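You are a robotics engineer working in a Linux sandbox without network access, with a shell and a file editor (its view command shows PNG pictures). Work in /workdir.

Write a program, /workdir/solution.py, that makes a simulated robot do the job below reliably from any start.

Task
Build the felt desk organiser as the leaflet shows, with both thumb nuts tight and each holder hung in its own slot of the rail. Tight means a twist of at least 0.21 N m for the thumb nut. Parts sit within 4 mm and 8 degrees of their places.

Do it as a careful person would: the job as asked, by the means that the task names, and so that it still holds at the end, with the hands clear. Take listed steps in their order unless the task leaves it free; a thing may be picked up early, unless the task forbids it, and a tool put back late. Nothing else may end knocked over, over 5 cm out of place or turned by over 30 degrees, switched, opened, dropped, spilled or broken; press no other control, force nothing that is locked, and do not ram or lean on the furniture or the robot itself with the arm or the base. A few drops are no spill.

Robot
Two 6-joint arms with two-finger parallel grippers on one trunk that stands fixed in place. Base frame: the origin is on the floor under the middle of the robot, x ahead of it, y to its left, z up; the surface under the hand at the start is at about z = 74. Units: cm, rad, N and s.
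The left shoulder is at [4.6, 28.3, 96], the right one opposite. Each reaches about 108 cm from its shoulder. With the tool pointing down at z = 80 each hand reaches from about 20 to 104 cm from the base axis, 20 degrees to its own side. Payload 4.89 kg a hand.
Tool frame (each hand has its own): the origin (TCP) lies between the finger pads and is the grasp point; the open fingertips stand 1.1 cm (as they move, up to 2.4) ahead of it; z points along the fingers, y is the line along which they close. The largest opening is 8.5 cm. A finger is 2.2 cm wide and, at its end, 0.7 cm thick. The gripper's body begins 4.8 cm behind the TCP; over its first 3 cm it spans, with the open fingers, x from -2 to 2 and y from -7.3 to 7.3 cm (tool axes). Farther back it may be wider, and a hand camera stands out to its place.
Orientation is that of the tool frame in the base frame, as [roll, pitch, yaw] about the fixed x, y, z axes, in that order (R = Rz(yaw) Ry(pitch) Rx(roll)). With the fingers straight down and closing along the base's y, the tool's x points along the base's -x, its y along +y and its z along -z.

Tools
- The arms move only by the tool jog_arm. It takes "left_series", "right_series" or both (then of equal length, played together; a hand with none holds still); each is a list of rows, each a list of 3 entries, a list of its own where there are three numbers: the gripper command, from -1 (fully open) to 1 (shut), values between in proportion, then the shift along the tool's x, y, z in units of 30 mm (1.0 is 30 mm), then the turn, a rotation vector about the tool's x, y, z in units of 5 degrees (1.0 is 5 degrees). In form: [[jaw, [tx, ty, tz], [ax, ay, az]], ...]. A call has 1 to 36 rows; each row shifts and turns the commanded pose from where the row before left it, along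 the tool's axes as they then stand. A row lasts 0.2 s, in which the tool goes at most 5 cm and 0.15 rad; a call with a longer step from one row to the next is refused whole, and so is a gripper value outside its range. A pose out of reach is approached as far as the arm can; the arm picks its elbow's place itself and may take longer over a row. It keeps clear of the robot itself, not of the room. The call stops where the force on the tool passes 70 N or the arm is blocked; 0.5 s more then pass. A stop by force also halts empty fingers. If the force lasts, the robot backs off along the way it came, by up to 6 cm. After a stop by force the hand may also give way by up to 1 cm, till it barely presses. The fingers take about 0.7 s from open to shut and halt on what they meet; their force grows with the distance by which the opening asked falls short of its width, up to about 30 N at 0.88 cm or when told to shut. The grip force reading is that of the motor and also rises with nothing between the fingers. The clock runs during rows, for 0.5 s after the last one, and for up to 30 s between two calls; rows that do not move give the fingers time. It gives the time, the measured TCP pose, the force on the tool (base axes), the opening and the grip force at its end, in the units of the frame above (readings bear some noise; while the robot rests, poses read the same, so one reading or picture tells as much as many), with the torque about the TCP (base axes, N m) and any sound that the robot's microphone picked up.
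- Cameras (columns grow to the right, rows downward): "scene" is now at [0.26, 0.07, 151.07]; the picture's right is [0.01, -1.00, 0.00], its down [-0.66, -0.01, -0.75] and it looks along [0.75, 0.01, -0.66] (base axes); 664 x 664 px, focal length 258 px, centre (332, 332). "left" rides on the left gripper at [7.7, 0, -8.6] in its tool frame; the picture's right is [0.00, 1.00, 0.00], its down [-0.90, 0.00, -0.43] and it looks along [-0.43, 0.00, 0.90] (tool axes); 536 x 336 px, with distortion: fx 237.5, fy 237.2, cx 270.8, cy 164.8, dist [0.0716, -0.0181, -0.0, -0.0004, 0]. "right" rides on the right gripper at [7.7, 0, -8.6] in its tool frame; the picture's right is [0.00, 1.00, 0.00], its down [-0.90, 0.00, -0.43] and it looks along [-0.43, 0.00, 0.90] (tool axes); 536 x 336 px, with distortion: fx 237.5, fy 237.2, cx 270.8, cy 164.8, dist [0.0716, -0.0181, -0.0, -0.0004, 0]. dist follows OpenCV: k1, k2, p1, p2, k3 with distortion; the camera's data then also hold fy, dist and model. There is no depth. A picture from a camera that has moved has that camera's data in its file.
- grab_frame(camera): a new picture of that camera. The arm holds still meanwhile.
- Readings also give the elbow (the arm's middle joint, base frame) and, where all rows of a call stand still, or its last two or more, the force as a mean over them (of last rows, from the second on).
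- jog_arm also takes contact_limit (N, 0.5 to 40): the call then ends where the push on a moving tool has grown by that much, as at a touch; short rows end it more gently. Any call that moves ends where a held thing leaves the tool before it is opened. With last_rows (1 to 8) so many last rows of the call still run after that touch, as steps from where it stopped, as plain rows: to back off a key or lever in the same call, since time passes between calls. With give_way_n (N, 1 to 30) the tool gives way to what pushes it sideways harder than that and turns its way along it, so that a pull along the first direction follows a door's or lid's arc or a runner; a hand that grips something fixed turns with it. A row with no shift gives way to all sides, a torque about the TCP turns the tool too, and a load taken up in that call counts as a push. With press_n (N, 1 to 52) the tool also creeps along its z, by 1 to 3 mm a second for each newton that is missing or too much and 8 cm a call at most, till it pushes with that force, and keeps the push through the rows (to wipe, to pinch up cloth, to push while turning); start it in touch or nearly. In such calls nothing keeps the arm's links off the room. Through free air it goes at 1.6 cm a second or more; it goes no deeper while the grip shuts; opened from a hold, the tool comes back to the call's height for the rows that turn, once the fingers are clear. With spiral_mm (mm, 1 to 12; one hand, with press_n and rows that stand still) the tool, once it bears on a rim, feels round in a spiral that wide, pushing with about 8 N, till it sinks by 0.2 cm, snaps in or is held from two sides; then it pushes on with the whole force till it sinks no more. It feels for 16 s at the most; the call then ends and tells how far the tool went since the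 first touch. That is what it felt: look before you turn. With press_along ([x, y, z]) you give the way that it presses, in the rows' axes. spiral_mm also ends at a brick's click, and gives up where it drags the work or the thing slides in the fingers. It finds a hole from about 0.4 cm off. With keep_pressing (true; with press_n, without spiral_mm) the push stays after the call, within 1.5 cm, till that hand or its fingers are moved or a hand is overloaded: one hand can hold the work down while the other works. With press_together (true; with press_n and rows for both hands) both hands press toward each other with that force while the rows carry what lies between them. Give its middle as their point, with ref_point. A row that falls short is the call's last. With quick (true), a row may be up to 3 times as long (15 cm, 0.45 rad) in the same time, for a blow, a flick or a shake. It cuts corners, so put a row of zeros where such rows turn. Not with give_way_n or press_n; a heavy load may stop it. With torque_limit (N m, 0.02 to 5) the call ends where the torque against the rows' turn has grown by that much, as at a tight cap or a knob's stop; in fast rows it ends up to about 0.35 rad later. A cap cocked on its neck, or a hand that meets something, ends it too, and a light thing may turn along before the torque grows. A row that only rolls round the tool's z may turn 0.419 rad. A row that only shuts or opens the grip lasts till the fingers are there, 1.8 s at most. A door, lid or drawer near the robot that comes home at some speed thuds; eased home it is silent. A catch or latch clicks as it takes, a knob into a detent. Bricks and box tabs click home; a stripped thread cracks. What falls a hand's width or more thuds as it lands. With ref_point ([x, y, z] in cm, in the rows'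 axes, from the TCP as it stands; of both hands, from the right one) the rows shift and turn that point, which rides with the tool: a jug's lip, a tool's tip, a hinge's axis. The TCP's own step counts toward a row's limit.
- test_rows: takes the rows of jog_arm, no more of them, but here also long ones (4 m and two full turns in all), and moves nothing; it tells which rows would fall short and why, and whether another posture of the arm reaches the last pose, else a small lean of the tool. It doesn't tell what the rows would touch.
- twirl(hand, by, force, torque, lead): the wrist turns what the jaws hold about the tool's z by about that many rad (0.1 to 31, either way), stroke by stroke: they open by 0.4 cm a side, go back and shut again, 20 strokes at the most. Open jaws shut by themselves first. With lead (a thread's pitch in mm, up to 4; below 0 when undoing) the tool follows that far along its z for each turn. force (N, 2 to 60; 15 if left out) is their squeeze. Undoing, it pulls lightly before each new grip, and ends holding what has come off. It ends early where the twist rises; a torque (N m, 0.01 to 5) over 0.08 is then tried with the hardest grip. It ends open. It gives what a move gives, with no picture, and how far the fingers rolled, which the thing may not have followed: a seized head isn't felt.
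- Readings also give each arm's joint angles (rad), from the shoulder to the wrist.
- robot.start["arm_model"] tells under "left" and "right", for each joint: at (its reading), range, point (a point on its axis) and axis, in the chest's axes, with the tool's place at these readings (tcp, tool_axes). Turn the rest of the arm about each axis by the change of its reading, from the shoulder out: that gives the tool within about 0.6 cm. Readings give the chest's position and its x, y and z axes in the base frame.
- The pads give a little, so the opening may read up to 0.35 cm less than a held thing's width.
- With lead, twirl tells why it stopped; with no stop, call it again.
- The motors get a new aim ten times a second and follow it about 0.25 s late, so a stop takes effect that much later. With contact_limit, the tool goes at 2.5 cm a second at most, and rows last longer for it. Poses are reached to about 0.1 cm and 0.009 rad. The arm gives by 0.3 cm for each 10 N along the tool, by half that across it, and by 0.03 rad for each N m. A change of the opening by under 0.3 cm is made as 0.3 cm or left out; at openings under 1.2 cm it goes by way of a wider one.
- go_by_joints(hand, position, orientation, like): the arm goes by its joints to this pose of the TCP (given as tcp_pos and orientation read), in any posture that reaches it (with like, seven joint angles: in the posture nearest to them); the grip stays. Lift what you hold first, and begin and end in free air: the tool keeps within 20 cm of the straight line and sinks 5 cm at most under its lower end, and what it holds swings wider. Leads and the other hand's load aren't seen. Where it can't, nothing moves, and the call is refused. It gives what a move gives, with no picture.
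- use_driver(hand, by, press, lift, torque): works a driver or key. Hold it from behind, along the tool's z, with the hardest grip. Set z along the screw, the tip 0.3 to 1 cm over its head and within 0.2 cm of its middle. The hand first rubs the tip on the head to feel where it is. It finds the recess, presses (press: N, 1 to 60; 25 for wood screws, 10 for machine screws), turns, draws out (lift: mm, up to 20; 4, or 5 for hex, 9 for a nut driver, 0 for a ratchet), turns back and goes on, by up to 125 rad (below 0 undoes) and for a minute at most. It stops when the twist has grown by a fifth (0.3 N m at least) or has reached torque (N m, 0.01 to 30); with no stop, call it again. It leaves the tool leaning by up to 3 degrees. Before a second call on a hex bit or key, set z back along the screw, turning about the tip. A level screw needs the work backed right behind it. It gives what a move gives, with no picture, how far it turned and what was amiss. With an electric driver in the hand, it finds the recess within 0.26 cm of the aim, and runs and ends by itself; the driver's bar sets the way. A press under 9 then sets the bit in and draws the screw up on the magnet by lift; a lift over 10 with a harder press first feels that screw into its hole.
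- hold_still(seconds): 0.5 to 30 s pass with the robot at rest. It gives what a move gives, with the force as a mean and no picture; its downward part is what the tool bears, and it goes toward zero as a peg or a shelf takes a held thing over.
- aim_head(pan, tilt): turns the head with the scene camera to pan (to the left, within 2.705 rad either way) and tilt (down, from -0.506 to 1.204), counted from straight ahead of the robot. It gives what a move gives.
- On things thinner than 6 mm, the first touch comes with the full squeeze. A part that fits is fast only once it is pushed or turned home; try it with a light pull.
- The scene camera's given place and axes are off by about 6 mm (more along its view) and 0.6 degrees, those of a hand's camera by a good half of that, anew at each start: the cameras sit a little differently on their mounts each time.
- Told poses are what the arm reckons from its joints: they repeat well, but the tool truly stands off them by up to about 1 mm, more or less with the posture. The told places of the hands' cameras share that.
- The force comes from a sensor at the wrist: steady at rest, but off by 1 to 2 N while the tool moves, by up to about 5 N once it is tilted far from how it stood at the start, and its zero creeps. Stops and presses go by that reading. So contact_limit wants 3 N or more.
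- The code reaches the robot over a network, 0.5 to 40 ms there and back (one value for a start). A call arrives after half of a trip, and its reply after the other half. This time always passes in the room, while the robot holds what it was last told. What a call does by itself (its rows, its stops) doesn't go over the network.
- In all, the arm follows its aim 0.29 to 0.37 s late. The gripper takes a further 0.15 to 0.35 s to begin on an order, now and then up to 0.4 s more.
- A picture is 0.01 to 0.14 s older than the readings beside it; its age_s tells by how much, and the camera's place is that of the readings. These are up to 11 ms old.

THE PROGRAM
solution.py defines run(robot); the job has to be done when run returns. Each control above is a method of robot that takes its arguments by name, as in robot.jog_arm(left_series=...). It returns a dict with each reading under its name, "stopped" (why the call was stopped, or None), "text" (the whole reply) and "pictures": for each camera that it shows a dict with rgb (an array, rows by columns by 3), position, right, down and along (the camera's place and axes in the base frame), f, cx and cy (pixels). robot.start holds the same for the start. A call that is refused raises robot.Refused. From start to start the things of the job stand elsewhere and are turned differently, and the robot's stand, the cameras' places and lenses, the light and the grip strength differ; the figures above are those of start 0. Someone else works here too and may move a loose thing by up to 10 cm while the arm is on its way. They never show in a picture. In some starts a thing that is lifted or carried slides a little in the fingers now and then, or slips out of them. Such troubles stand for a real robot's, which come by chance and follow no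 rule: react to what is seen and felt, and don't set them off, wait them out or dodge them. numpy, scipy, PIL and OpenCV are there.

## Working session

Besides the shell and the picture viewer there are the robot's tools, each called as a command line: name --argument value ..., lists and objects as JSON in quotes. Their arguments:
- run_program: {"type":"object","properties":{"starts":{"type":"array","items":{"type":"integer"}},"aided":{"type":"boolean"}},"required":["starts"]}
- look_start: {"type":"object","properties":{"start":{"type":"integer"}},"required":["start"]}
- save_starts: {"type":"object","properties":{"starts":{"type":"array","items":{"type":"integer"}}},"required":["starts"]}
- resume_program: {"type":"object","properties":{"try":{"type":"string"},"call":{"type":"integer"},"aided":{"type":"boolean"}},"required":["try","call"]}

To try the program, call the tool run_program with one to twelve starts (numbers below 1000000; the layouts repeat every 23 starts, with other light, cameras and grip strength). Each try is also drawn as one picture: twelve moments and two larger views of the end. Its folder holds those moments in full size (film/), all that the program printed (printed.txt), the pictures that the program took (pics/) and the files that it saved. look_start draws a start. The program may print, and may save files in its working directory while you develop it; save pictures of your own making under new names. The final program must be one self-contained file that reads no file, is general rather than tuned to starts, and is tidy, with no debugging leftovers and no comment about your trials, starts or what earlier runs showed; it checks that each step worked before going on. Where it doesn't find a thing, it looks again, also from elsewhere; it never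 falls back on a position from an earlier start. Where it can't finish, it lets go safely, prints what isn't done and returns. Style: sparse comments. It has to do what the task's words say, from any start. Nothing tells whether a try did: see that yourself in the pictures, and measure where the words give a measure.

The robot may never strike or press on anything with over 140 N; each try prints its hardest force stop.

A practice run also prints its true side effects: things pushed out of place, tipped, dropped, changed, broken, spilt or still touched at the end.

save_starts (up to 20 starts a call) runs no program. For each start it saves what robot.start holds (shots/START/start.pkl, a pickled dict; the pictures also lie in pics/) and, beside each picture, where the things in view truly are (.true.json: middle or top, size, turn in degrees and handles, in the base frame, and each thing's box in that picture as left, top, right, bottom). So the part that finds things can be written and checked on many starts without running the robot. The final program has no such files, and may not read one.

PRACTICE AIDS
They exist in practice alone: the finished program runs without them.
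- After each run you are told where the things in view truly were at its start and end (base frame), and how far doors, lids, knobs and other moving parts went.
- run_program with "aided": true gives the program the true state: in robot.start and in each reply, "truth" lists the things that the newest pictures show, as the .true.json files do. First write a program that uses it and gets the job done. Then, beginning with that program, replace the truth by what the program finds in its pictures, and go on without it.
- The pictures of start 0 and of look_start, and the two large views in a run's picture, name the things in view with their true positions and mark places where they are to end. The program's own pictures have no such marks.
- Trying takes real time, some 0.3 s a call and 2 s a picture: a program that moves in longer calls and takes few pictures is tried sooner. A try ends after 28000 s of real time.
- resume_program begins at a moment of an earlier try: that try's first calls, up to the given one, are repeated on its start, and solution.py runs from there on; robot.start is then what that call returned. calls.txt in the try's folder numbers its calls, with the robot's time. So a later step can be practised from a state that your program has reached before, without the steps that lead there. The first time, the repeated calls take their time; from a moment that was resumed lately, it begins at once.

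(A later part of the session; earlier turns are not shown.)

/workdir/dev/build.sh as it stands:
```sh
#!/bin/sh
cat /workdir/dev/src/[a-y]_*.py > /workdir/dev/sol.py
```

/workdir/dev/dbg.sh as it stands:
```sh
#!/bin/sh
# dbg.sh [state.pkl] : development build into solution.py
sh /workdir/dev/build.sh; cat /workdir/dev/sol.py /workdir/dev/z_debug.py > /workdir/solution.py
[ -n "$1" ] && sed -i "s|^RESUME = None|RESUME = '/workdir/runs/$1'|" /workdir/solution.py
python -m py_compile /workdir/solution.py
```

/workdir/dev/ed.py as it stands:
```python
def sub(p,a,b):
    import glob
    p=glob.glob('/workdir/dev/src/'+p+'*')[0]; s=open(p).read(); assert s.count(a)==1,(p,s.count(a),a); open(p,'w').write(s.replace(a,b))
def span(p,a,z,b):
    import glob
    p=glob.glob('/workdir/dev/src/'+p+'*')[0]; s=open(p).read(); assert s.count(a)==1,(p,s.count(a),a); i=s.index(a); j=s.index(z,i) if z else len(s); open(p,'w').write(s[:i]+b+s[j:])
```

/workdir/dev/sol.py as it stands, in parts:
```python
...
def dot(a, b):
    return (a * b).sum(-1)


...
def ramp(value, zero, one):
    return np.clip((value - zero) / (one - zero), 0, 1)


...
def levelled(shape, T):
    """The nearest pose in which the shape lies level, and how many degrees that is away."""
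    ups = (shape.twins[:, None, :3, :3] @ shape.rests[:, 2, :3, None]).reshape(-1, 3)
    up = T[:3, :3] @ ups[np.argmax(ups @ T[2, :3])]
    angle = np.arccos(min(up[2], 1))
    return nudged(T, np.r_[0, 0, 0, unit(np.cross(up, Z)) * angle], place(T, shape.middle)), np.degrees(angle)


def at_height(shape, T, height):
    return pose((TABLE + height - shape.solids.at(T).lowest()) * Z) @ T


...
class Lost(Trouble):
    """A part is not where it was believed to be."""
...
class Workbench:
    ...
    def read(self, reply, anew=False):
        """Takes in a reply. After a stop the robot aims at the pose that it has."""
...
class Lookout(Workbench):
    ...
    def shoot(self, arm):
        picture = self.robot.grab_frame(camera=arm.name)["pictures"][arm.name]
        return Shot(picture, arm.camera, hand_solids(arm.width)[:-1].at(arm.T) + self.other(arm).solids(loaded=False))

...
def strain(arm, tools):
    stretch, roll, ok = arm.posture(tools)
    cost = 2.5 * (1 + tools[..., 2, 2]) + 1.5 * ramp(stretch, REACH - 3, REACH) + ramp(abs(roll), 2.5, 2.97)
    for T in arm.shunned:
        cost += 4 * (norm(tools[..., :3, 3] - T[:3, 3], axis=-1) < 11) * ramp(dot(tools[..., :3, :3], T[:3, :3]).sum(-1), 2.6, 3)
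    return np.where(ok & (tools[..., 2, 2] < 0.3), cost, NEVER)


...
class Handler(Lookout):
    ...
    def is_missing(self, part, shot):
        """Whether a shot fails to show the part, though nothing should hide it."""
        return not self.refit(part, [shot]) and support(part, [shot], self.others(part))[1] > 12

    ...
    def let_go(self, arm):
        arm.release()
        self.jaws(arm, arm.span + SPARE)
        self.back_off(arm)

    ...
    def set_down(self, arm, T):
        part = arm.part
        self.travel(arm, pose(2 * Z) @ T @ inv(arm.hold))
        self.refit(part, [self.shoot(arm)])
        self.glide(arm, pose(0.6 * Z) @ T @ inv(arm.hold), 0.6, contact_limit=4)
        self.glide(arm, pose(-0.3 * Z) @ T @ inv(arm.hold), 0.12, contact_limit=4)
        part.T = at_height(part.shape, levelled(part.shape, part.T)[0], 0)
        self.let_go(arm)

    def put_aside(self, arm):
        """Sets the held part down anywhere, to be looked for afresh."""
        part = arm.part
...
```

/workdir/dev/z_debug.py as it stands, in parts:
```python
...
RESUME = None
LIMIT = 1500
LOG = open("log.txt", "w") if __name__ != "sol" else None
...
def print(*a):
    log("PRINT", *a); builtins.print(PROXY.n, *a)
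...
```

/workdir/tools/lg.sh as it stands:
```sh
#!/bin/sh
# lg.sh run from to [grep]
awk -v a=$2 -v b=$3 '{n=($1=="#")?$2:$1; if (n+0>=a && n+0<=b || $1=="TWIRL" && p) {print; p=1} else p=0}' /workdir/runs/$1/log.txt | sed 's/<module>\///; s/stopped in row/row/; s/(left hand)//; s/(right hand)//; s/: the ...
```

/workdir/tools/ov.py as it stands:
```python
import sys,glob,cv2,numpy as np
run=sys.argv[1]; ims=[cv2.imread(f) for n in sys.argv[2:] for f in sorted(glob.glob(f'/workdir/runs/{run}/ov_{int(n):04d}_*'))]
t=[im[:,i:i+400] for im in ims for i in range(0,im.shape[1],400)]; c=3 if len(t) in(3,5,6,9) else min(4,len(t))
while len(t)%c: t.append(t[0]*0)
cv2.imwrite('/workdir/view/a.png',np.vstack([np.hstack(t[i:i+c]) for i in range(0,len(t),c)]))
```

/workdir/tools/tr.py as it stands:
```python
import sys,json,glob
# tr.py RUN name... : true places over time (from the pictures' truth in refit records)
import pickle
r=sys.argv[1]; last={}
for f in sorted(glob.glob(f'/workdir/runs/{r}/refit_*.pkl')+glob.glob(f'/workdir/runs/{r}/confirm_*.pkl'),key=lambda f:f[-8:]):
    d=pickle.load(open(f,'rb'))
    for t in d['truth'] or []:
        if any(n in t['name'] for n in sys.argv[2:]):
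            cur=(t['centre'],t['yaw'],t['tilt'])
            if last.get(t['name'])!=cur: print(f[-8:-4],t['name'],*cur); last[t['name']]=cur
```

```bash
cd /workdir; tools/lg.sh 033_start69 0 110 "^#|STOP" | grep -v TEST | sed 's/base moved[^e]*e[^e]*err/B err/' | cut -c1-200; ls runs/033_start69/ov_*ends*; python - <<E
from PIL import Image
import glob
ims=[Image.open(f) for f in sorted(glob.glob('/workdir/runs/033_start69/ov_*ends*'))]
o=Image.new('RGB',(800,400*len(ims)))
for k,i in enumerate(ims): o.paste(i,(0,400*k))
o.save('view/a.png')
E
```

```text
# 19 confirm second post 0.53 leaning False at [75.9,-35.0,75.1] merit 0.53 err[0.01,-0.04,-0.0] yaw-15.1/-15.0 tilt90.0/90
# 29 tell_ends 2 [0.77,0.66] kept  err[0.02,0.0,-0.0] yaw-15.0/-15.0 tilt90.0/90
# 47 confirm pen cup 0.67 leaning False at [78.9,-44.8,77.8] merit 0.67 err[0.02,0.04,0.11] yaw-44.6/-44.0 tilt0.0/0
# 47 plan second post right set down cost 6.9 tool z[-0.0,-0.0,-1.0] x[-0.26,-0.97,0.0] at [0.4,1.5,8.5]
# 51 refit second post n1 seen [0.76] moved [0.04,0.04,0.0] 0.1deg err[0.06,0.05,0.0] yaw-15.1/-15.0 tilt90.0/90
# 54 refit second post n1 seen [0.75] moved [-0.05,-0.02,-0.0] 0.1deg err[0.01,0.02,-0.0] yaw-15.2/-15.0 tilt90.0/90
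# 59 refit second post n1 seen [0.71] moved [0.05,-0.03,0.08] 0.7deg err[-0.02,0.05,0.05] yaw-59.7/-60.0 tilt89.2/90
  61 t337 mount_all/set_down r p[72.72,-35.41,76.55] F[0.9,0.1,1.3] M[-0.12,0.18,0.03] w2.81 STOP row 11  limit
# 63 plan second post right mount cost 2.7 tool z[0.61,0.35,-0.71] x[0.61,0.35,0.71] at [0.4,1.6,10.1]
# 67 refit second post n1 seen [0.64] moved [-0.03,0.04,0.0] 0.0deg err[-0.01,0.03,0.0] yaw-60.0/-60.0 tilt90.0/90
# 70 refit second post n1 seen [0.74] moved [-0.01,0.0,-0.0] 0.0deg err[-0.01,0.03,0.0] yaw-60.0/-60.0 tilt90.0/90
# 81 refit second post n3 seen [0.74,0.85] moved [0.12,-0.04,-0.04] 0.1deg err[0.02,0.1,-0.07] yaw85.5/86.0 tilt0.4/0 B err[-0.13,0.11,0.05] yaw-94.3/-94.0 tilt0.0/0 off [0.17,-0.04,18.58] 0.4
  90 t392 insert/seat_down r p[77.77,-16.37,85.35] F[-1.0,2.4,-0.2] M[-0.24,-0.01,-0.21] w2.81 STOP row 5  limit
# 98 refit second post n2 seen [0.58,0.81] moved [-0.01,-0.0,0.0] 0.3deg err[-0.01,0.06,-0.02] yaw85.4/85.0 tilt0.2/0 B err[-0.2,0.03,0.05] yaw-94.4/-94.0 tilt0.0/0 off [-0.08,0.1,0.03] 0.3
# 102 refit second post n2 seen [0.65,0.77] moved [-0.01,-0.0,-0.06] 0.2deg err[-0.01,0.05,0.03] yaw85.2/85.0 tilt0.1/0 B err[-0.16,0.02,0.05] yaw-94.5/-94.0 tilt0.0/0 off [-0.09,0.08,-0.02] 0.3
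# 102 plan wide panel left mount cost 1.1 tool z[0.26,0.01,-0.97] x[-0.96,-0.05,-0.26] at [-0.3,0.0,6.6]
# 108 refit wide panel n1 seen [0.69] moved [0.02,-0.07,0.0] 0.0deg err[-0.05,0.14,-0.17] yaw2.8/3.0 tilt0.0/0
runs/033_start69/ov_0029_ends0.jpg
runs/033_start69/ov_0029_ends15.jpg
```

View /workdir/view/a.png

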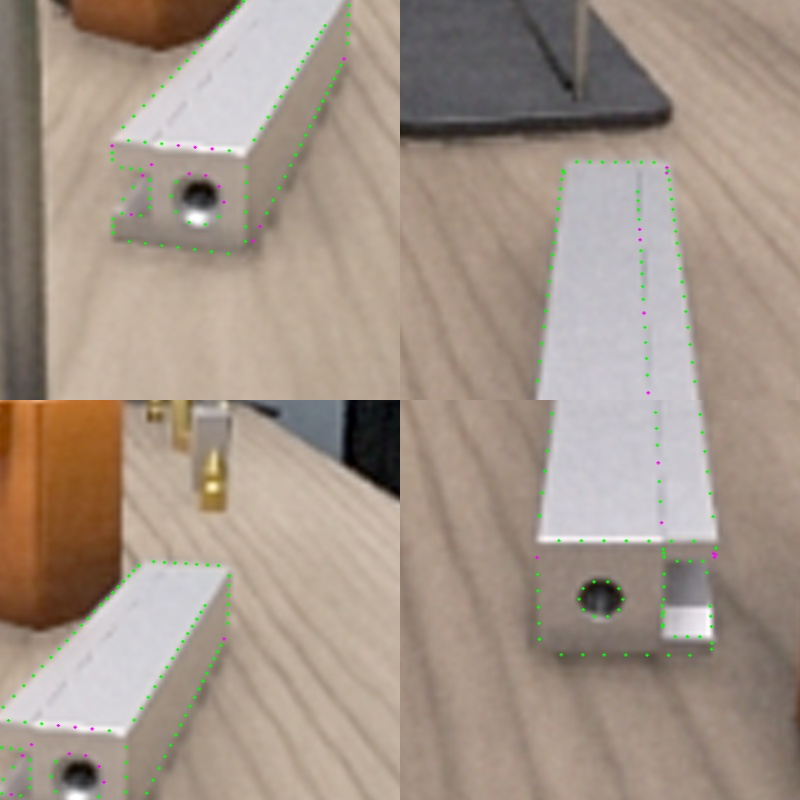

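```bash
cd /workdir; tools/lg.sh 029_start54 400 470 "^#|STOP" | grep -v TEST | sed 's/base moved[^e]*e[^e]*err/B err/' | cut -c1-200 | head -30; sed -n 434,441p runs/029_start54/calls.txt; sh dev/dbg.sh 029_start54/st_0439.pkl; sed -i 's/^LIMIT = 1500/LIMIT = 170/' solution.py
```

```text
# 402 refit first nut n2 seen [0.5,0.58] moved [-0.06,-0.02,-0.0] 0.3deg err[0.01,0.08,-0.0] yaw-79.7/-52.0 tilt0.0/0 B err[-0.02,0.05,0.05] yaw-79.6/-80.0 tilt0.0/0 off [-0.0,0.01,-0.0] 0.0
# 406 refit first nut n2 seen [0.52,0.66] moved [-0.01,-0.02,-0.03] 0.8deg err[0.01,0.06,-0.04] yaw-79.3/-52.0 tilt0.7/0 B err[-0.01,0.03,0.05] yaw-79.6/-80.0 tilt0.0/0 off [-0.01,0.01,-0.04] 0.8
# 406 plan second nut right mount cost 1.9 tool z[0.0,-0.0,-1.0] x[-0.45,-0.89,0.0] at [0.0,0.0,2.8]
# 412 refit second nut n1 seen [0.81] moved [0.02,0.08,0.0] 0.0deg err[0.02,0.02,-0.0] yaw33.2/-14.0 tilt0.0/0
# 415 refit second nut n1 seen [0.74] moved [0.06,0.02,0.0] 0.0deg err[0.08,0.05,0.0] yaw33.2/-14.0 tilt0.0/0
  420 t890 insert/travel r p[77.43,-33.04,81.93] F[0.8,-0.3,0.3] M[0.03,0.1,0.02] w1.95 STOP row 6 : the held thing left the tool; the commanded pose is now the measured one
# 420 PRINT the second nut slipped out of the right hand
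# 439 confirm second nut 0.47 leaning False at [73.9,-37.6,74.8] merit 0.47 err[-0.05,0.04,-0.0] yaw77.5/-78.0 tilt180.0/180
# 439 plan second nut left mount cost inf tool z[0.22,0.98,-0.0] x[-0.0,0.0,1.0] at [-2.6,0.0,1.0]
# 439 PRINT no way to handle the second nut
# 439 plan second nut left mount cost inf tool z[0.22,0.98,-0.0] x[-0.0,0.0,1.0] at [-2.6,0.0,1.0]
# 439 PRINT no way to handle the second nut
# 439 plan second nut left mount cost inf tool z[0.22,0.98,-0.0] x[-0.0,0.0,1.0] at [-2.6,0.0,1.0]
# 439 PRINT no way to handle the second nut
# 439 plan second nut left mount cost inf tool z[0.22,0.98,-0.0] x[-0.0,0.0,1.0] at [-2.6,0.0,1.0]
# 439 PRINT no way to handle the second nut
# 439 plan second nut left mount cost inf tool z[0.22,0.98,-0.0] x[-0.0,0.0,1.0] at [-2.6,0.0,1.0]
# 439 PRINT no way to handle the second nut
# 439 plan second nut left mount cost inf tool z[0.22,0.98,-0.0] x[-0.0,0.0,1.0] at [-2.6,0.0,1.0]
# 439 PRINT no way to handle the second nut
# 439 plan second nut left mount cost inf tool z[0.22,0.98,-0.0] x[-0.0,0.0,1.0] at [-2.6,0.0,1.0]
# 439 PRINT no way to handle the second nut
# 439 plan second nut left mount cost inf tool z[0.22,0.98,-0.0] x[-0.0,0.0,1.0] at [-2.6,0.0,1.0]
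# 439 PRINT no way to handle the second nut
# 439 plan second nut left mount cost inf tool z[0.22,0.98,-0.0] x[-0.0,0.0,1.0] at [-2.6,0.0,1.0]
# 439 PRINT no way to handle the second nut
# 441 plan cable hook left mount cost 2.1 tool z[0.13,-0.22,-0.97] x[0.48,-0.84,0.26] at [0.0,-3.0,2.8]
# 445 refit cable hook n1 seen [0.27] moved [-0.0,0.0,0.0] 0.0deg err[1.22,-2.17,0.7] yaw-150.1/-151.0 tilt0.0/78
# 445 PRINT the cable hook is not where it was
# 464 confirm cable hook 0.59 leaning False at [63.5,13.1,76.1] merit 0.59 err[-0.08,-0.05,-0.01] yaw-151.3/-151.0 tilt78.0/78
434 903.3 s test_rows
435 905.3 s jog_arm
436 905.3 s grab_frame
437 905.3 s test_rows
438 909.5 s jog_arm
439 909.5 s grab_frame
440 913.8 s test_rows
441 916.8 s jog_arm
```

resume_program --try "029_start54" --call 438 --aided true

```text
start 54: the program ran to its end; ended at 1345 s after 171 calls; force stops 0; side effects: none; picture: runs/034_start54/film.png
truly, at the start (base frame, cm): organiser base middle [95.2, -0.1, 83.0], turned -91.0 degrees; grooved post middle [87.8, -22.7, 83.4], turned -89.0 degrees; grooved post middle [88.0, -29.2, 83.4], turned -89.0 degrees; wide felt panel middle [79.3, 36.5, 78.4], turned -4.0 degrees; narrow felt panel middle [78.9, 32.1, 77.3], turned -4.0 degrees; slotted rail middle [78.6, 27.2, 76.0], turned -4.0 degrees; top bar middle [81.3, 21.8, 74.5], turned -1.0 degrees; pen cup middle [75.9, -3.4, 77.7], turned 63.0 degrees; clip dish middle [68.8, -18.1, 75.6], turned -89.0 degrees; marker pocket middle [78.1, -11.1, 76.7], turned 11.0 degrees; cable hook middle [82.2, 5.4, 76.5], turned 57.0 degrees; thumb nut middle [80.0, -23.6, 74.8], turned 94.0 degrees; thumb nut middle [76.4, -36.4, 74.8], turned -14.0 degrees; slotted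 holder middle [78.9, 32.1, 75.1], turned -94.0 degrees; peg holder middle [87.9, -25.8, 76.0], turned -89.0 degrees; spear finial middle [70.5, -64.5, 75.5], turned 180.0 degrees
truly, at the end (base frame, cm): organiser base middle [77.7, -0.1, 83.0], turned -80.0 degrees; grooved post middle [76.7, 15.1, 82.5], turned -80.0 degrees; grooved post middle [82.2, -14.5, 82.5], turned 100.0 degrees; wide felt panel middle [79.4, 0.3, 79.0], turned -80.0 degrees; narrow felt panel middle [79.4, 0.2, 87.4], turned 100.0 degrees; slotted rail middle [79.0, 0.3, 83.7], turned -80.0 degrees; top bar middle [79.5, 0.4, 90.7], turned 100.0 degrees; pen cup middle [66.2, -7.9, 77.7], turned -60.0 degrees; clip dish middle [68.8, -18.1, 75.6], turned -89.0 degrees; marker pocket middle [77.9, -3.5, 82.3], turned -80.0 degrees; cable hook middle [78.8, -10.1, 82.6], turned -80.0 degrees; thumb nut middle [76.7, 15.5, 92.0], turned -52.0 degrees; thumb nut middle [82.3, -15.0, 92.0], turned 12.0 degrees; peg holder middle [87.9, -25.8, 76.0], turned -89.0 degrees; slotted holder middle [79.0, 32.2, 75.1], turned -94.0 degrees; leaflet middle [115.9, 4.0, 87.3], turned -97.0 degrees
77 the cable hook is not where it was
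, line 2414, in w
    return step()
  File "solution.py", line 2205, in mount
    self.insert(arm, part, inv(self.base.T) @ plan.ways[plan.step[3]][-1])
    ~~~~~~~~~~~^^^^^^^^^^^^^^^^^^^^^^^^^^^^^^^^^^^^^^^^^^^^^^^^^^^^^^^^^^^
  File "solution.py", line 2167, in insert
    if not self.refit(part, self.glance(), True, np.r_[0.2, 0.2, 0.3, [0.2 / part.shape.radius] * 3]):
                            ~~~~~~~~~~~^^
  File "solution.py", line 2038, in glance
    return [self.shoot(arm) for arm in self.arms if not arm.is_home()]
            ~~~~~~~~~~^^^^^
  File "solution.py", line 1319, in shoot
    picture = self.robot.grab_frame(camera=arm.name)["pictures"][arm.name]
              ~~~~~~~~~~~~~~~~~~~~~^^^^^^^^^^^^^^^^^
  File "solution.py", line 2317, in call
    if s.n > LIMIT: raise RuntimeError("call limit")
                    ^^^^^^^^^^^^^^^^^^^^^^^^^^^^^^^^
RuntimeError: call limit

calls 171 clock 1345 wall 620 cpu 13 MB 210
```

```bash
cd /workdir; tools/lg.sh 034_start54 0 170 "." | grep -v TEST | sed 's/base moved[^e]*e[^e]*err/B err/' | cut -c1-190 | head -90; python tools/tr.py 029_start54 "cable hook" | head; cat runs/029_start54/printed.txt | uniq -f1 | head -20
```

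```text
# 0 plan second nut right set down cost 16.1 tool z[0.15,0.69,-0.71] x[-0.15,-0.69,-0.71] at [-1.3,0.0,-1.0]
  2 t915 take/travel r p[72.08,-45.68,83.62] F[-1.2,2.0,-0.6] M[-0.19,-0.09,-0.27] w8.53
  3 t916 take/jaws r p[72.07,-45.67,83.62] F[-1.0,1.9,-0.9] M[-0.16,-0.08,-0.26] w5.8
# 4 refit second nut n1 seen [0.7] moved [0.06,-0.13,-0.0] 0.0deg err[0.01,-0.09,-0.0] yaw77.5/-78.0 tilt180.0/180
  5 t918 mount_all/take r p[72.85,-42.39,80.13] F[-0.7,1.5,-0.2] M[-0.2,-0.04,-0.2] w5.8
  6 t921 mount_all/take r p[73.65,-38.97,76.58] F[-1.1,1.3,0.0] M[-0.18,-0.06,-0.22] w5.8
# 7 refit second nut n1 seen [0.54] moved [-0.01,-0.0,0.0] 0.0deg err[-0.0,-0.09,0.0] yaw77.5/-78.0 tilt180.0/180
  8 t923 take/jaws r p[73.66,-38.99,76.57] F[-0.9,1.3,-0.4] M[-0.15,-0.06,-0.2] w2.75
  9 t924 lift/draw_out r p[73.63,-38.98,78.07] F[-0.8,2.1,-1.3] M[-0.17,-0.08,-0.23] w2.75
  11 t932 set_down/travel r p[75.99,-32.24,78.67] F[-0.8,2.2,-0.7] M[-0.27,-0.01,-0.01] w2.75
# 12 refit second nut n1 seen [0.7] moved [0.06,-0.08,-0.14] 0.3deg err[0.04,-0.05,0.07] yaw59.2/-150.0 tilt89.8/90
  13 t933 mount_all/set_down r p[76.0,-32.23,77.36] F[-1.0,2.5,-0.4] M[-0.32,-0.01,-0.02] w2.75
  14 t935 mount_all/set_down r p[75.97,-32.13,76.89] F[-0.7,2.3,0.0] M[-0.34,-0.03,-0.03] w2.75 STOP row 10  limit
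  15 t936 let_go/jaws r p[75.96,-32.14,76.89] F[-1.0,2.4,-0.6] M[-0.31,-0.02,-0.01] w3.65
  16 t939 let_go/back_off r p[77.64,-35.16,80.4] F[-0.9,2.8,-0.7] M[-0.31,0.0,0.0] w3.65
# 16 plan second nut right set down cost 8.5 tool z[0.35,-0.61,-0.71] x[0.35,-0.61,0.71] at [-1.2,0.0,2.7]
  18 t947 take/travel r p[70.62,-22.93,88.57] F[0.8,-1.6,2.6] M[0.57,0.11,0.09] w3.65
  19 t948 take/travel r p[70.58,-22.95,83.57] F[0.6,-1.8,2.8] M[0.6,0.1,0.13] w3.65
  20 t949 take/jaws r p[70.57,-22.95,83.56] F[0.8,-1.9,2.6] M[0.58,0.11,0.12] w5.85
# 21 refit second nut n1 seen [0.69] moved [0.09,-0.01,0.0] 0.0deg err[0.02,-0.06,0.0] yaw-56.3/-151.0 tilt90.0/90
  22 t951 mount_all/take r p[72.57,-25.95,80.21] F[0.6,-1.3,2.9] M[0.56,0.09,0.1] w5.85
  23 t954 mount_all/take r p[74.34,-29.03,76.64] F[0.5,-1.6,2.3] M[0.54,0.06,0.12] w5.85
# 24 refit second nut n1 seen [0.53] moved [-0.04,0.04,-0.0] 0.0deg err[-0.02,-0.02,-0.0] yaw120.4/-151.0 tilt90.0/90
  25 t956 take/jaws r p[74.34,-29.03,76.62] F[0.4,-1.8,2.4] M[0.57,0.05,0.14] w2.73
  26 t957 lift/draw_out r p[74.35,-29.05,78.13] F[0.9,-1.7,1.7] M[0.49,0.06,0.1] w2.73
  28 t964 set_down/travel r p[73.73,-30.56,78.67] F[0.0,-0.8,0.9] M[0.19,0.02,0.05] w2.73
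# 29 refit second nut n1 seen [0.72] moved [0.7,-0.02,-0.03] 2.2deg err[0.63,0.02,-0.12] yaw-0.6/162.0 tilt2.2/0
  30 t966 mount_all/set_down r p[73.18,-30.53,77.28] F[0.3,-0.7,1.2] M[0.17,0.08,0.05] w2.73
  31 t968 mount_all/set_down r p[73.18,-30.54,76.62] F[0.0,-0.7,2.4] M[0.18,0.01,0.04] w2.73 STOP row 10  limit
  32 t970 let_go/jaws r p[73.17,-30.54,76.62] F[-0.1,-0.9,1.4] M[0.21,0.04,0.06] w3.65
  33 t972 let_go/back_off r p[69.81,-30.51,80.3] F[0.2,-0.4,0.7] M[0.16,0.02,-0.01] w3.65
# 33 plan second nut right mount cost 2.0 tool z[0.0,-0.0,-1.0] x[-0.86,-0.5,-0.0] at [0.0,0.0,2.8]
  35 t975 take/travel r p[75.02,-30.49,86.89] F[0.3,0.1,0.1] M[-0.01,0.03,0.04] w3.65
  36 t976 take/jaws r p[75.01,-30.5,86.86] F[0.4,0.4,0.3] M[-0.02,0.03,0.02] w5.85
# 37 refit second nut n1 seen [0.8] moved [-0.67,0.04,0.0] 0.6deg err[0.04,0.01,0.0] yaw-0.4/163.0 tilt0.0/0
  38 t978 mount_all/take r p[74.38,-30.47,81.82] F[0.9,0.2,0.8] M[0.01,0.11,0.02] w5.85
  39 t981 mount_all/take r p[74.32,-30.45,76.74] F[0.5,0.3,0.7] M[-0.03,0.07,0.02] w5.85
# 40 refit second nut n1 seen [0.69] moved [0.0,0.01,-0.0] 0.0deg err[0.04,0.02,0.0] yaw-0.4/163.0 tilt0.0/0
  41 t983 take/jaws r p[74.32,-30.47,76.84] F[0.3,0.3,0.3] M[-0.04,0.03,0.03] w2.73
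  42 t984 lift/draw_out r p[74.31,-30.45,78.3] F[0.7,0.2,-0.3] M[0.0,0.09,0.01] w2.73
  44 t990 insert/travel r p[82.28,-14.97,96.18] F[0.7,0.4,0.6] M[-0.04,0.08,0.01] w2.73
# 52 refit second nut n3 seen [0.66,0.79] moved [0.0,0.02,0.11] 0.2deg err[-0.01,0.05,0.03] yaw-109.6/54.0 tilt0.2/1 B err[-0.15,0.15,0.05] yaw-79.1/-80.0 tilt0.0/0 off [0.07,-0.03,2.23] 0.5
  53 t1005 mount_all/insert r p[82.29,-14.9,96.12] F[0.6,-0.2,0.3] M[0.07,0.06,0.02] w2.73
  54 t1006 enter/feel r p[82.29,-14.9,96.13] F[0.7,-0.1,0.3] M[0.05,0.08,0.02] w2.73
  55 t1008 enter/settle r p[82.31,-14.89,95.13] F[0.7,0.2,0.4] M[-0.01,0.08,0.02] w2.73
  56 t1008 enter/settle r p[82.3,-14.89,95.23] F[0.7,0.2,0.6] M[-0.01,0.08,0.02] w2.73
  57 t1011 insert/enter r p[82.28,-14.97,94.53] F[0.2,-0.2,1.2] M[0.0,0.07,-0.01] w2.73 STOP row 10  limit
  58 t1012 is_caught/is_caught r p[82.28,-14.97,94.53] F[0.5,-0.6,0.6] M[0.01,0.04,0.0] w2.73 STOP row 4  limit
  59 t1013 is_caught/is_caught r p[82.27,-14.97,94.53] F[0.2,-2.8,0.1] M[0.01,-0.04,0.02] w2.73
# 59 caught True [0.07,-0.05,0.62]
  60 t1077 insert/tighten r p[82.28,-15.0,94.26] F[1.2,0.5,0.5] M[-0.04,0.16,0.03] w4.15
TWIRL clock: 1077.2 | fingers rolled: 16.755 | strokes: 6
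  61 t1141 insert/tighten r p[82.22,-14.99,94.07] F[0.9,0.2,0.6] M[-0.01,0.1,0.02] w4.15
TWIRL clock: 1141.0 | fingers rolled: 15.708 | strokes: 6
  62 t1178 insert/tighten r p[82.26,-14.99,94.02] F[1.0,0.0,0.4] M[0.02,0.12,0.03] w4.15 STOP the twist at the wrist rose to the torque asked for
TWIRL clock: 1178.2 | fingers rolled: 5.358 | strokes: 4 | stopped: the twist at the wrist rose to the torque asked for
  63 t1190 insert/tighten r p[82.27,-14.99,94.0] F[1.0,0.5,0.4] M[-0.06,0.11,0.02] w4.15 STOP the twist at the wrist rose to the torque asked for
TWIRL clock: 1190.4 | fingers rolled: 0.0 | strokes: 2 | stopped: the twist at the wrist rose to the torque asked for
# 67 refit second nut n2 seen [0.68,0.73] moved [-0.04,-0.07,0.02] 0.2deg err[-0.03,0.06,0.02] yaw-79.3/12.0 tilt0.0/0 B err[-0.16,0.21,0.05] yaw-79.4/-80.0 tilt0.0/0 off [0.12,0.03,0.02] 0.
  68 t1198 let_go/jaws r p[82.27,-15.0,94.01] F[0.8,0.3,0.6] M[-0.02,0.09,0.04] w3.65
  69 t1200 let_go/back_off r p[82.22,-15.09,99.03] F[0.9,0.1,0.0] M[0.01,0.1,0.0] w3.65
# 71 refit second nut n2 seen [0.71,0.83] moved [-0.03,0.03,0.06] 1.4deg err[-0.07,0.09,0.09] yaw-78.9/12.0 tilt1.3/0 B err[-0.15,0.19,0.05] yaw-79.5/-80.0 tilt0.0/0 off [0.05,0.02,0.09] 1.5
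# 71 plan cable hook left mount cost 2.1 tool z[0.13,-0.22,-0.97] x[0.48,-0.84,0.26] at [0.0,-3.0,2.8]
  75 t1207 take/travel l p[62.62,14.6,86.46] F[-0.8,-0.4,0.2] M[0.05,-0.11,0.07] w8.53
  76 t1209 take/jaws l p[62.65,14.6,86.41] F[-0.4,-0.5,-0.2] M[0.05,-0.07,0.05] w5.8
# 77 refit cable hook n1 seen [0.09] moved [0.0,0.0,0.0] 0.0deg err[1.22,-2.17,0.7] yaw-150.1/-151.0 tilt0.0/78
# 77 PRINT the cable hook is not where it was
# 96 confirm cable hook 0.58 leaning False at [63.5,13.1,76.1] merit 0.58 err[-0.07,-0.05,-0.01] yaw-151.4/-151.0 tilt78.0/78
# 96 plan cable hook left mount cost 3.3 tool z[-0.15,0.27,-0.95] x[0.46,-0.83,-0.31] at [0.0,-3.3,1.9]
  98 t1234 take/travel l p[64.54,11.16,87.13] F[0.7,0.1,0.4] M[-0.02,0.08,0.02] w8.53
  99 t1236 take/jaws l p[64.55,11.17,87.12] F[0.6,0.1,0.3] M[-0.03,0.04,0.01] w5.8
# 100 refit cable hook n1 seen [0.69] moved [0.03,-0.04,0.0] 0.0deg err[-0.04,-0.09,-0.01] yaw-151.3/-151.0 tilt78.0/78
  101 t1238 mount_all/take l p[63.86,12.51,82.44] F[1.0,0.8,-0.1] M[-0.09,0.11,0.07] w5.8
  102 t1241 mount_all/take l p[63.14,13.85,77.66] F[0.5,0.7,0.5] M[-0.09,0.02,0.04] w5.8
# 103 refit cable hook n1 seen [0.68] moved [-0.02,0.01,0.0] 0.1deg err[-0.06,-0.08,-0.01] yaw-151.2/-151.0 tilt78.0/78
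  104 t1242 take/jaws l p[63.13,13.85,77.66] F[0.6,0.5,0.8] M[-0.08,0.03,0.04] w2.8
  105 t1244 lift/draw_out l p[63.12,13.84,79.11] F[1.3,0.9,0.0] M[-0.13,0.15,0.05] w2.8
  107 t1252 insert/travel l p[66.67,7.93,83.61] F[0.3,1.5,0.7] M[-0.22,0.0,0.06] w2.8
  108 t1258 insert/travel l p[75.36,-10.56,84.57] F[-5.2,-0.3,-0.8] M[0.01,-0.41,-0.09] w2.8
# 116 refit cable hook n3 seen [0.56,0.57] moved [0.03,-0.1,-0.11] 2.0deg err[0.08,-0.1,-0.06] yaw-79.7/-80.0 tilt1.8/0 B err[-0.05,0.04,0.05] yaw-79.4/-80.0 tilt0.0/0 off [-0.14,-1.4,2.17] 
  117 t1269 mount_all/insert l p[75.51,-10.68,84.58] F[-4.9,0.1,-0.9] M[-0.02,-0.39,-0.15] w2.8
  118 t1270 enter/feel l p[75.51,-10.68,84.55] F[-4.7,-0.3,-1.0] M[0.0,-0.4,-0.09] w2.8
  119 t1272 enter/settle l p[76.7,-10.51,84.32] F[-5.9,-0.6,-0.9] M[0.01,-0.45,-0.06] w2.8
  120 t1272 enter/settle l p[76.71,-10.41,84.43] F[-6.1,-0.7,-0.4] M[0.0,-0.4,-0.05] w2.8
  121 t1273 enter/settle l p[76.72,-10.51,84.32] F[-5.1,0.1,-0.8] M[-0.04,-0.38,-0.14] w2.8
  122 t1276 enter/lower l p[76.79,-10.48,83.32] F[-5.1,-0.2,-0.9] M[0.0,-0.4,-0.1] w2.8
  123 t1279 insert/seat_down l p[76.79,-10.45,82.44] F[-4.9,-0.8,-0.7] M[0.04,-0.36,-0.01] w2.8
# 130 refit cable hook n3 seen [0.54,0.66] moved [-0.0,0.01,0.14] 0.2deg err[0.08,-0.07,0.11] yaw-79.6/-80.0 tilt0.5/2 B err[-0.02,0.04,0.05] yaw-79.5/-80.0 tilt0.0/0 off [-0.01,-0.0,0.23] 0
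  131 t1286 insert/untwist_rail l p[76.84,-10.46,82.44] F[-6.6,-1.0,-0.7] M[0.03,-0.44,-0.02] w2.8 STOP row 6  limit
  132 t1287 let_go/jaws l p[76.84,-10.46,82.44] F[-5.9,-0.9,-0.6] M[0.03,-0.44,-0.04] w3.6
0046 cable hook [82.2, 5.4, 76.5] 57.0 0
0091 cable hook [63.9, 12.8, 76.5] -155.0 59
0103 cable hook [63.6, 13.1, 75.8] -151.0 78
0483 cable hook [77.4, -10.5, 85.1] -80.0 1
0495 cable hook [78.7, -10.1, 82.9] -80.0 1
0500 cable hook [78.8, -10.1, 82.8] -79.0 4
0533 cable hook [78.7, -10.1, 82.8] -80.0 3
0538 cable hook [78.8, -10.1, 82.6] -79.0 4
0575 cable hook [78.8, -10.1, 82.5] -79.0 4
0615 cable hook [78.8, -10.1, 82.4] -79.0 4
420 the second nut slipped out of the right hand
439 no way to handle the second nut
445 the cable hook is not where it was
632 no way to handle the second nut
634 Not done: second nut
calls 634 clock 1210 wall 1598 cpu 104 MB 305
```

```bash
cd /workdir; tools/lg.sh 029_start54 78 104 "." | grep -v TEST | sed 's/base moved[^e]*e[^e]*err/B err/' | cut -c1-190 | head -40; python tools/ov.py 029_start54 86 91
```

```text
  81 t152 take/travel l p[81.87,5.71,86.56] F[-0.6,0.5,-0.4] M[-0.08,-0.09,0.01] w5.4
  82 t153 take/jaws l p[81.91,5.76,86.52] F[-0.2,-0.3,-0.1] M[0.02,-0.06,0.0] w5.8
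# 83 refit cable hook n1 seen [0.76] moved [0.03,0.05,-0.0] 0.0deg err[0.04,0.08,-0.0] yaw57.1/57.0 tilt0.0/0
  84 t155 prepare/take l p[81.87,5.66,81.56] F[-0.1,0.2,-0.3] M[-0.04,-0.05,0.02] w5.8
  85 t158 prepare/take l p[81.9,5.74,76.61] F[0.4,0.6,0.0] M[-0.1,0.05,0.01] w5.8
# 86 refit cable hook n1 seen [0.66] moved [0.07,-0.02,0.0] 0.1deg err[0.11,0.07,0.0] yaw57.0/57.0 tilt0.0/0
  87 t160 take/jaws l p[81.91,5.74,76.62] F[0.5,0.5,0.2] M[-0.06,0.04,0.02] w2.8
  88 t162 lift/draw_out l p[81.9,5.71,78.12] F[0.8,0.1,-1.1] M[-0.03,0.11,0.0] w2.8
  90 t168 set_down/travel l p[64.85,10.88,78.65] F[-0.1,-0.8,1.8] M[-0.01,0.0,0.02] w2.85
# 91 refit cable hook n1 seen [0.37] moved [0.47,-0.82,0.56] 0.8deg err[1.22,-2.39,2.63] yaw-150.0/-155.0 tilt1.0/59
  92 t170 prepare/set_down l p[64.59,11.39,77.27] F[0.2,0.7,0.2] M[-0.07,0.03,0.02] w2.85 STOP row 6  limit
  93 t172 prepare/set_down l p[64.56,11.39,77.27] F[0.1,0.3,-0.1] M[-0.08,-0.01,0.01] w2.85 STOP row 7  limit
  94 t173 let_go/jaws l p[64.57,11.39,77.27] F[-0.2,0.5,-0.4] M[-0.07,-0.03,0.01] w3.6
  95 t176 let_go/back_off l p[64.48,11.41,82.25] F[0.0,0.1,-0.1] M[-0.01,-0.01,-0.02] w3.6
  96 t178 drag/jaws l p[64.49,11.4,82.25] F[0.2,0.0,-0.3] M[0.0,0.02,0.0] w4.0
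  98 t184 drag/travel l p[93.23,15.45,84.17] F[-4.2,0.0,-1.6] M[-0.05,-0.56,-0.01] w4.0
  99 t185 drag/jaws r p[50.07,-42.08,109.88] F[-0.1,-0.3,-0.4] M[0.04,-0.02,-0.01] w4.05
  101 t189 drag/travel r p[94.27,-15.08,93.4] F[-0.4,-1.0,1.0] M[0.21,-0.04,0.05] w4.05
# 103 refit base n2 seen [0.63] moved [-0.08,0.05,0.0] 0.1deg err[-0.01,0.09,0.05] yaw-91.5/-91.0 tilt0.0/0
  104 t192 prepare/drag l p[96.76,15.45,80.59] F[-4.3,-0.5,-1.9] M[-0.01,-0.59,0.05] w4.0
```

View /workdir/view/a.png

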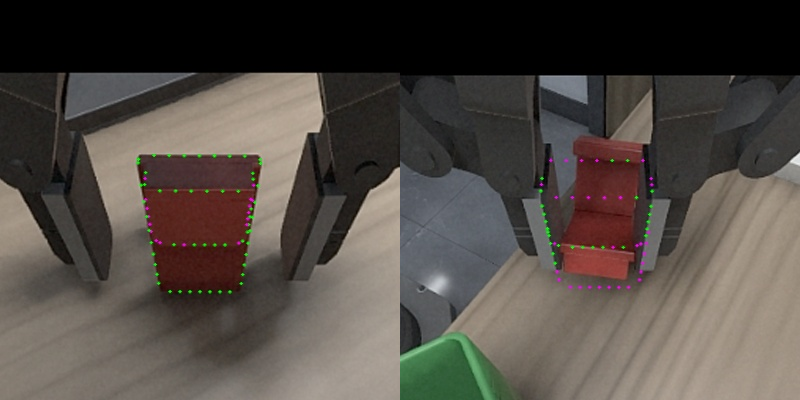

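```bash
cd /workdir/dev; python - <<'E'
from ed import *
sub('f_','''        part.T = at_height(part.shape, levelled(part.shape, part.T)[0], 0)
        self.let_go(arm)
''','''        part.T = at_height(part.shape, levelled(part.shape, part.T)[0], 0)
        self.let_go(arm)
        if self.is_missing(part, self.shoot(arm)):
            raise Lost(part, "did not stay as it was set down")
''')
sub('f_','''        cost += 4 * (norm(tools[..., :3, 3] - T[:3, 3], axis=-1) < 11) * ramp(dot(tools[..., :3, :3], T[:3, :3]).sum(-1), 2.6, 3)
''','''        alike = ramp(dot(tools[..., :3, :3], T[:3, :3]).sum(-1), 2.6, 3)
        cost += 4 * alike * (norm(tools[..., :3, 3] - T[:3, 3], axis=-1) < 11)
''')
E
sh build.sh; awk 'length>120 {print FILENAME": "FNR": "$0}' sol.py; python -m pyflakes sol.py 2>/dev/null || echo nopyflakes; python - <<'E'
import ast,re
src=open('sol.py').read(); t=ast.parse(src)
names=set()
for n in ast.walk(t):
    if isinstance(n,(ast.FunctionDef,ast.ClassDef)): names.add(n.name)
    if isinstance(n,ast.alias): names.add((n.asname or n.name).split('.')[0])
for n in t.body:
    if isinstance(n,ast.Assign):
        for x in n.targets:
            for y in ast.walk(x):
                if isinstance(y,ast.Name): names.add(y.id)
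for n in sorted(names):
    if len(re.findall(r'\b'+n+r'\b',src))<2: print('unused',n)
E
cat fall.sh; sed -n 80,120p fake.py
```

```text
sol.py: 1137:             if self.can_follow(path) and all((self.solids(path[::n]).gap(obstacles) > needed[::n]).all() for n in (5, 1)):
nopyflakes
unused __add__
unused __getitem__
unused run
cd /workdir/dev; export OMP_NUM_THREADS=1 OPENBLAS_NUM_THREADS=1
(timeout 560 python fake.py 0 1 2 3 4 5 6 7 8 9 10 11 > f1.txt 2>&1 &  timeout 560 python fake.py 12 13 14 15 16 17 18 19 20 21 22 > f2.txt 2>&1; wait); cat f1.txt f2.txt | uniq | sed 's/panel/pan/g; s/pocket/poc/g; s/\.0//g; s/, /,/g; s/| calls.*cpu/cpu/' | cut -c1-330
cat f1.txt f2.txt | awk '/RISK/{r+=$2;l+=$4;n++} END{print "mean risk",r/n,"len",l/n,n}'
            if s.k==3: s.parts['rail'].T=st['parts']['rail']
if __name__=='__main__':
  for k in map(int,sys.argv[1:]):
    t0=time.time(); r=Fake(k); b=FB(r,k)
    sol.print=lambda *a:(print('  ',*a) if 'in place' not in str(a[0]) and a[0]!='' else None)
    try: b.build(); ok="ok" if len(b.base.mounted)==12 else "FAIL"
    except Trouble as e: ok='FAIL '+str(e)
    print(k,ok,' '.join(b.steps),f'\n    RISK {sum(r.risk.values()):.0f} len {r.len:.0f}',{n[:8]:int(v) for n,v in r.risk.items() if v>4},f'| calls {r.calls} t {r.t:.0f} pics {r.pics} cpu {time.time()-t0:.0f}',flush=True)
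```

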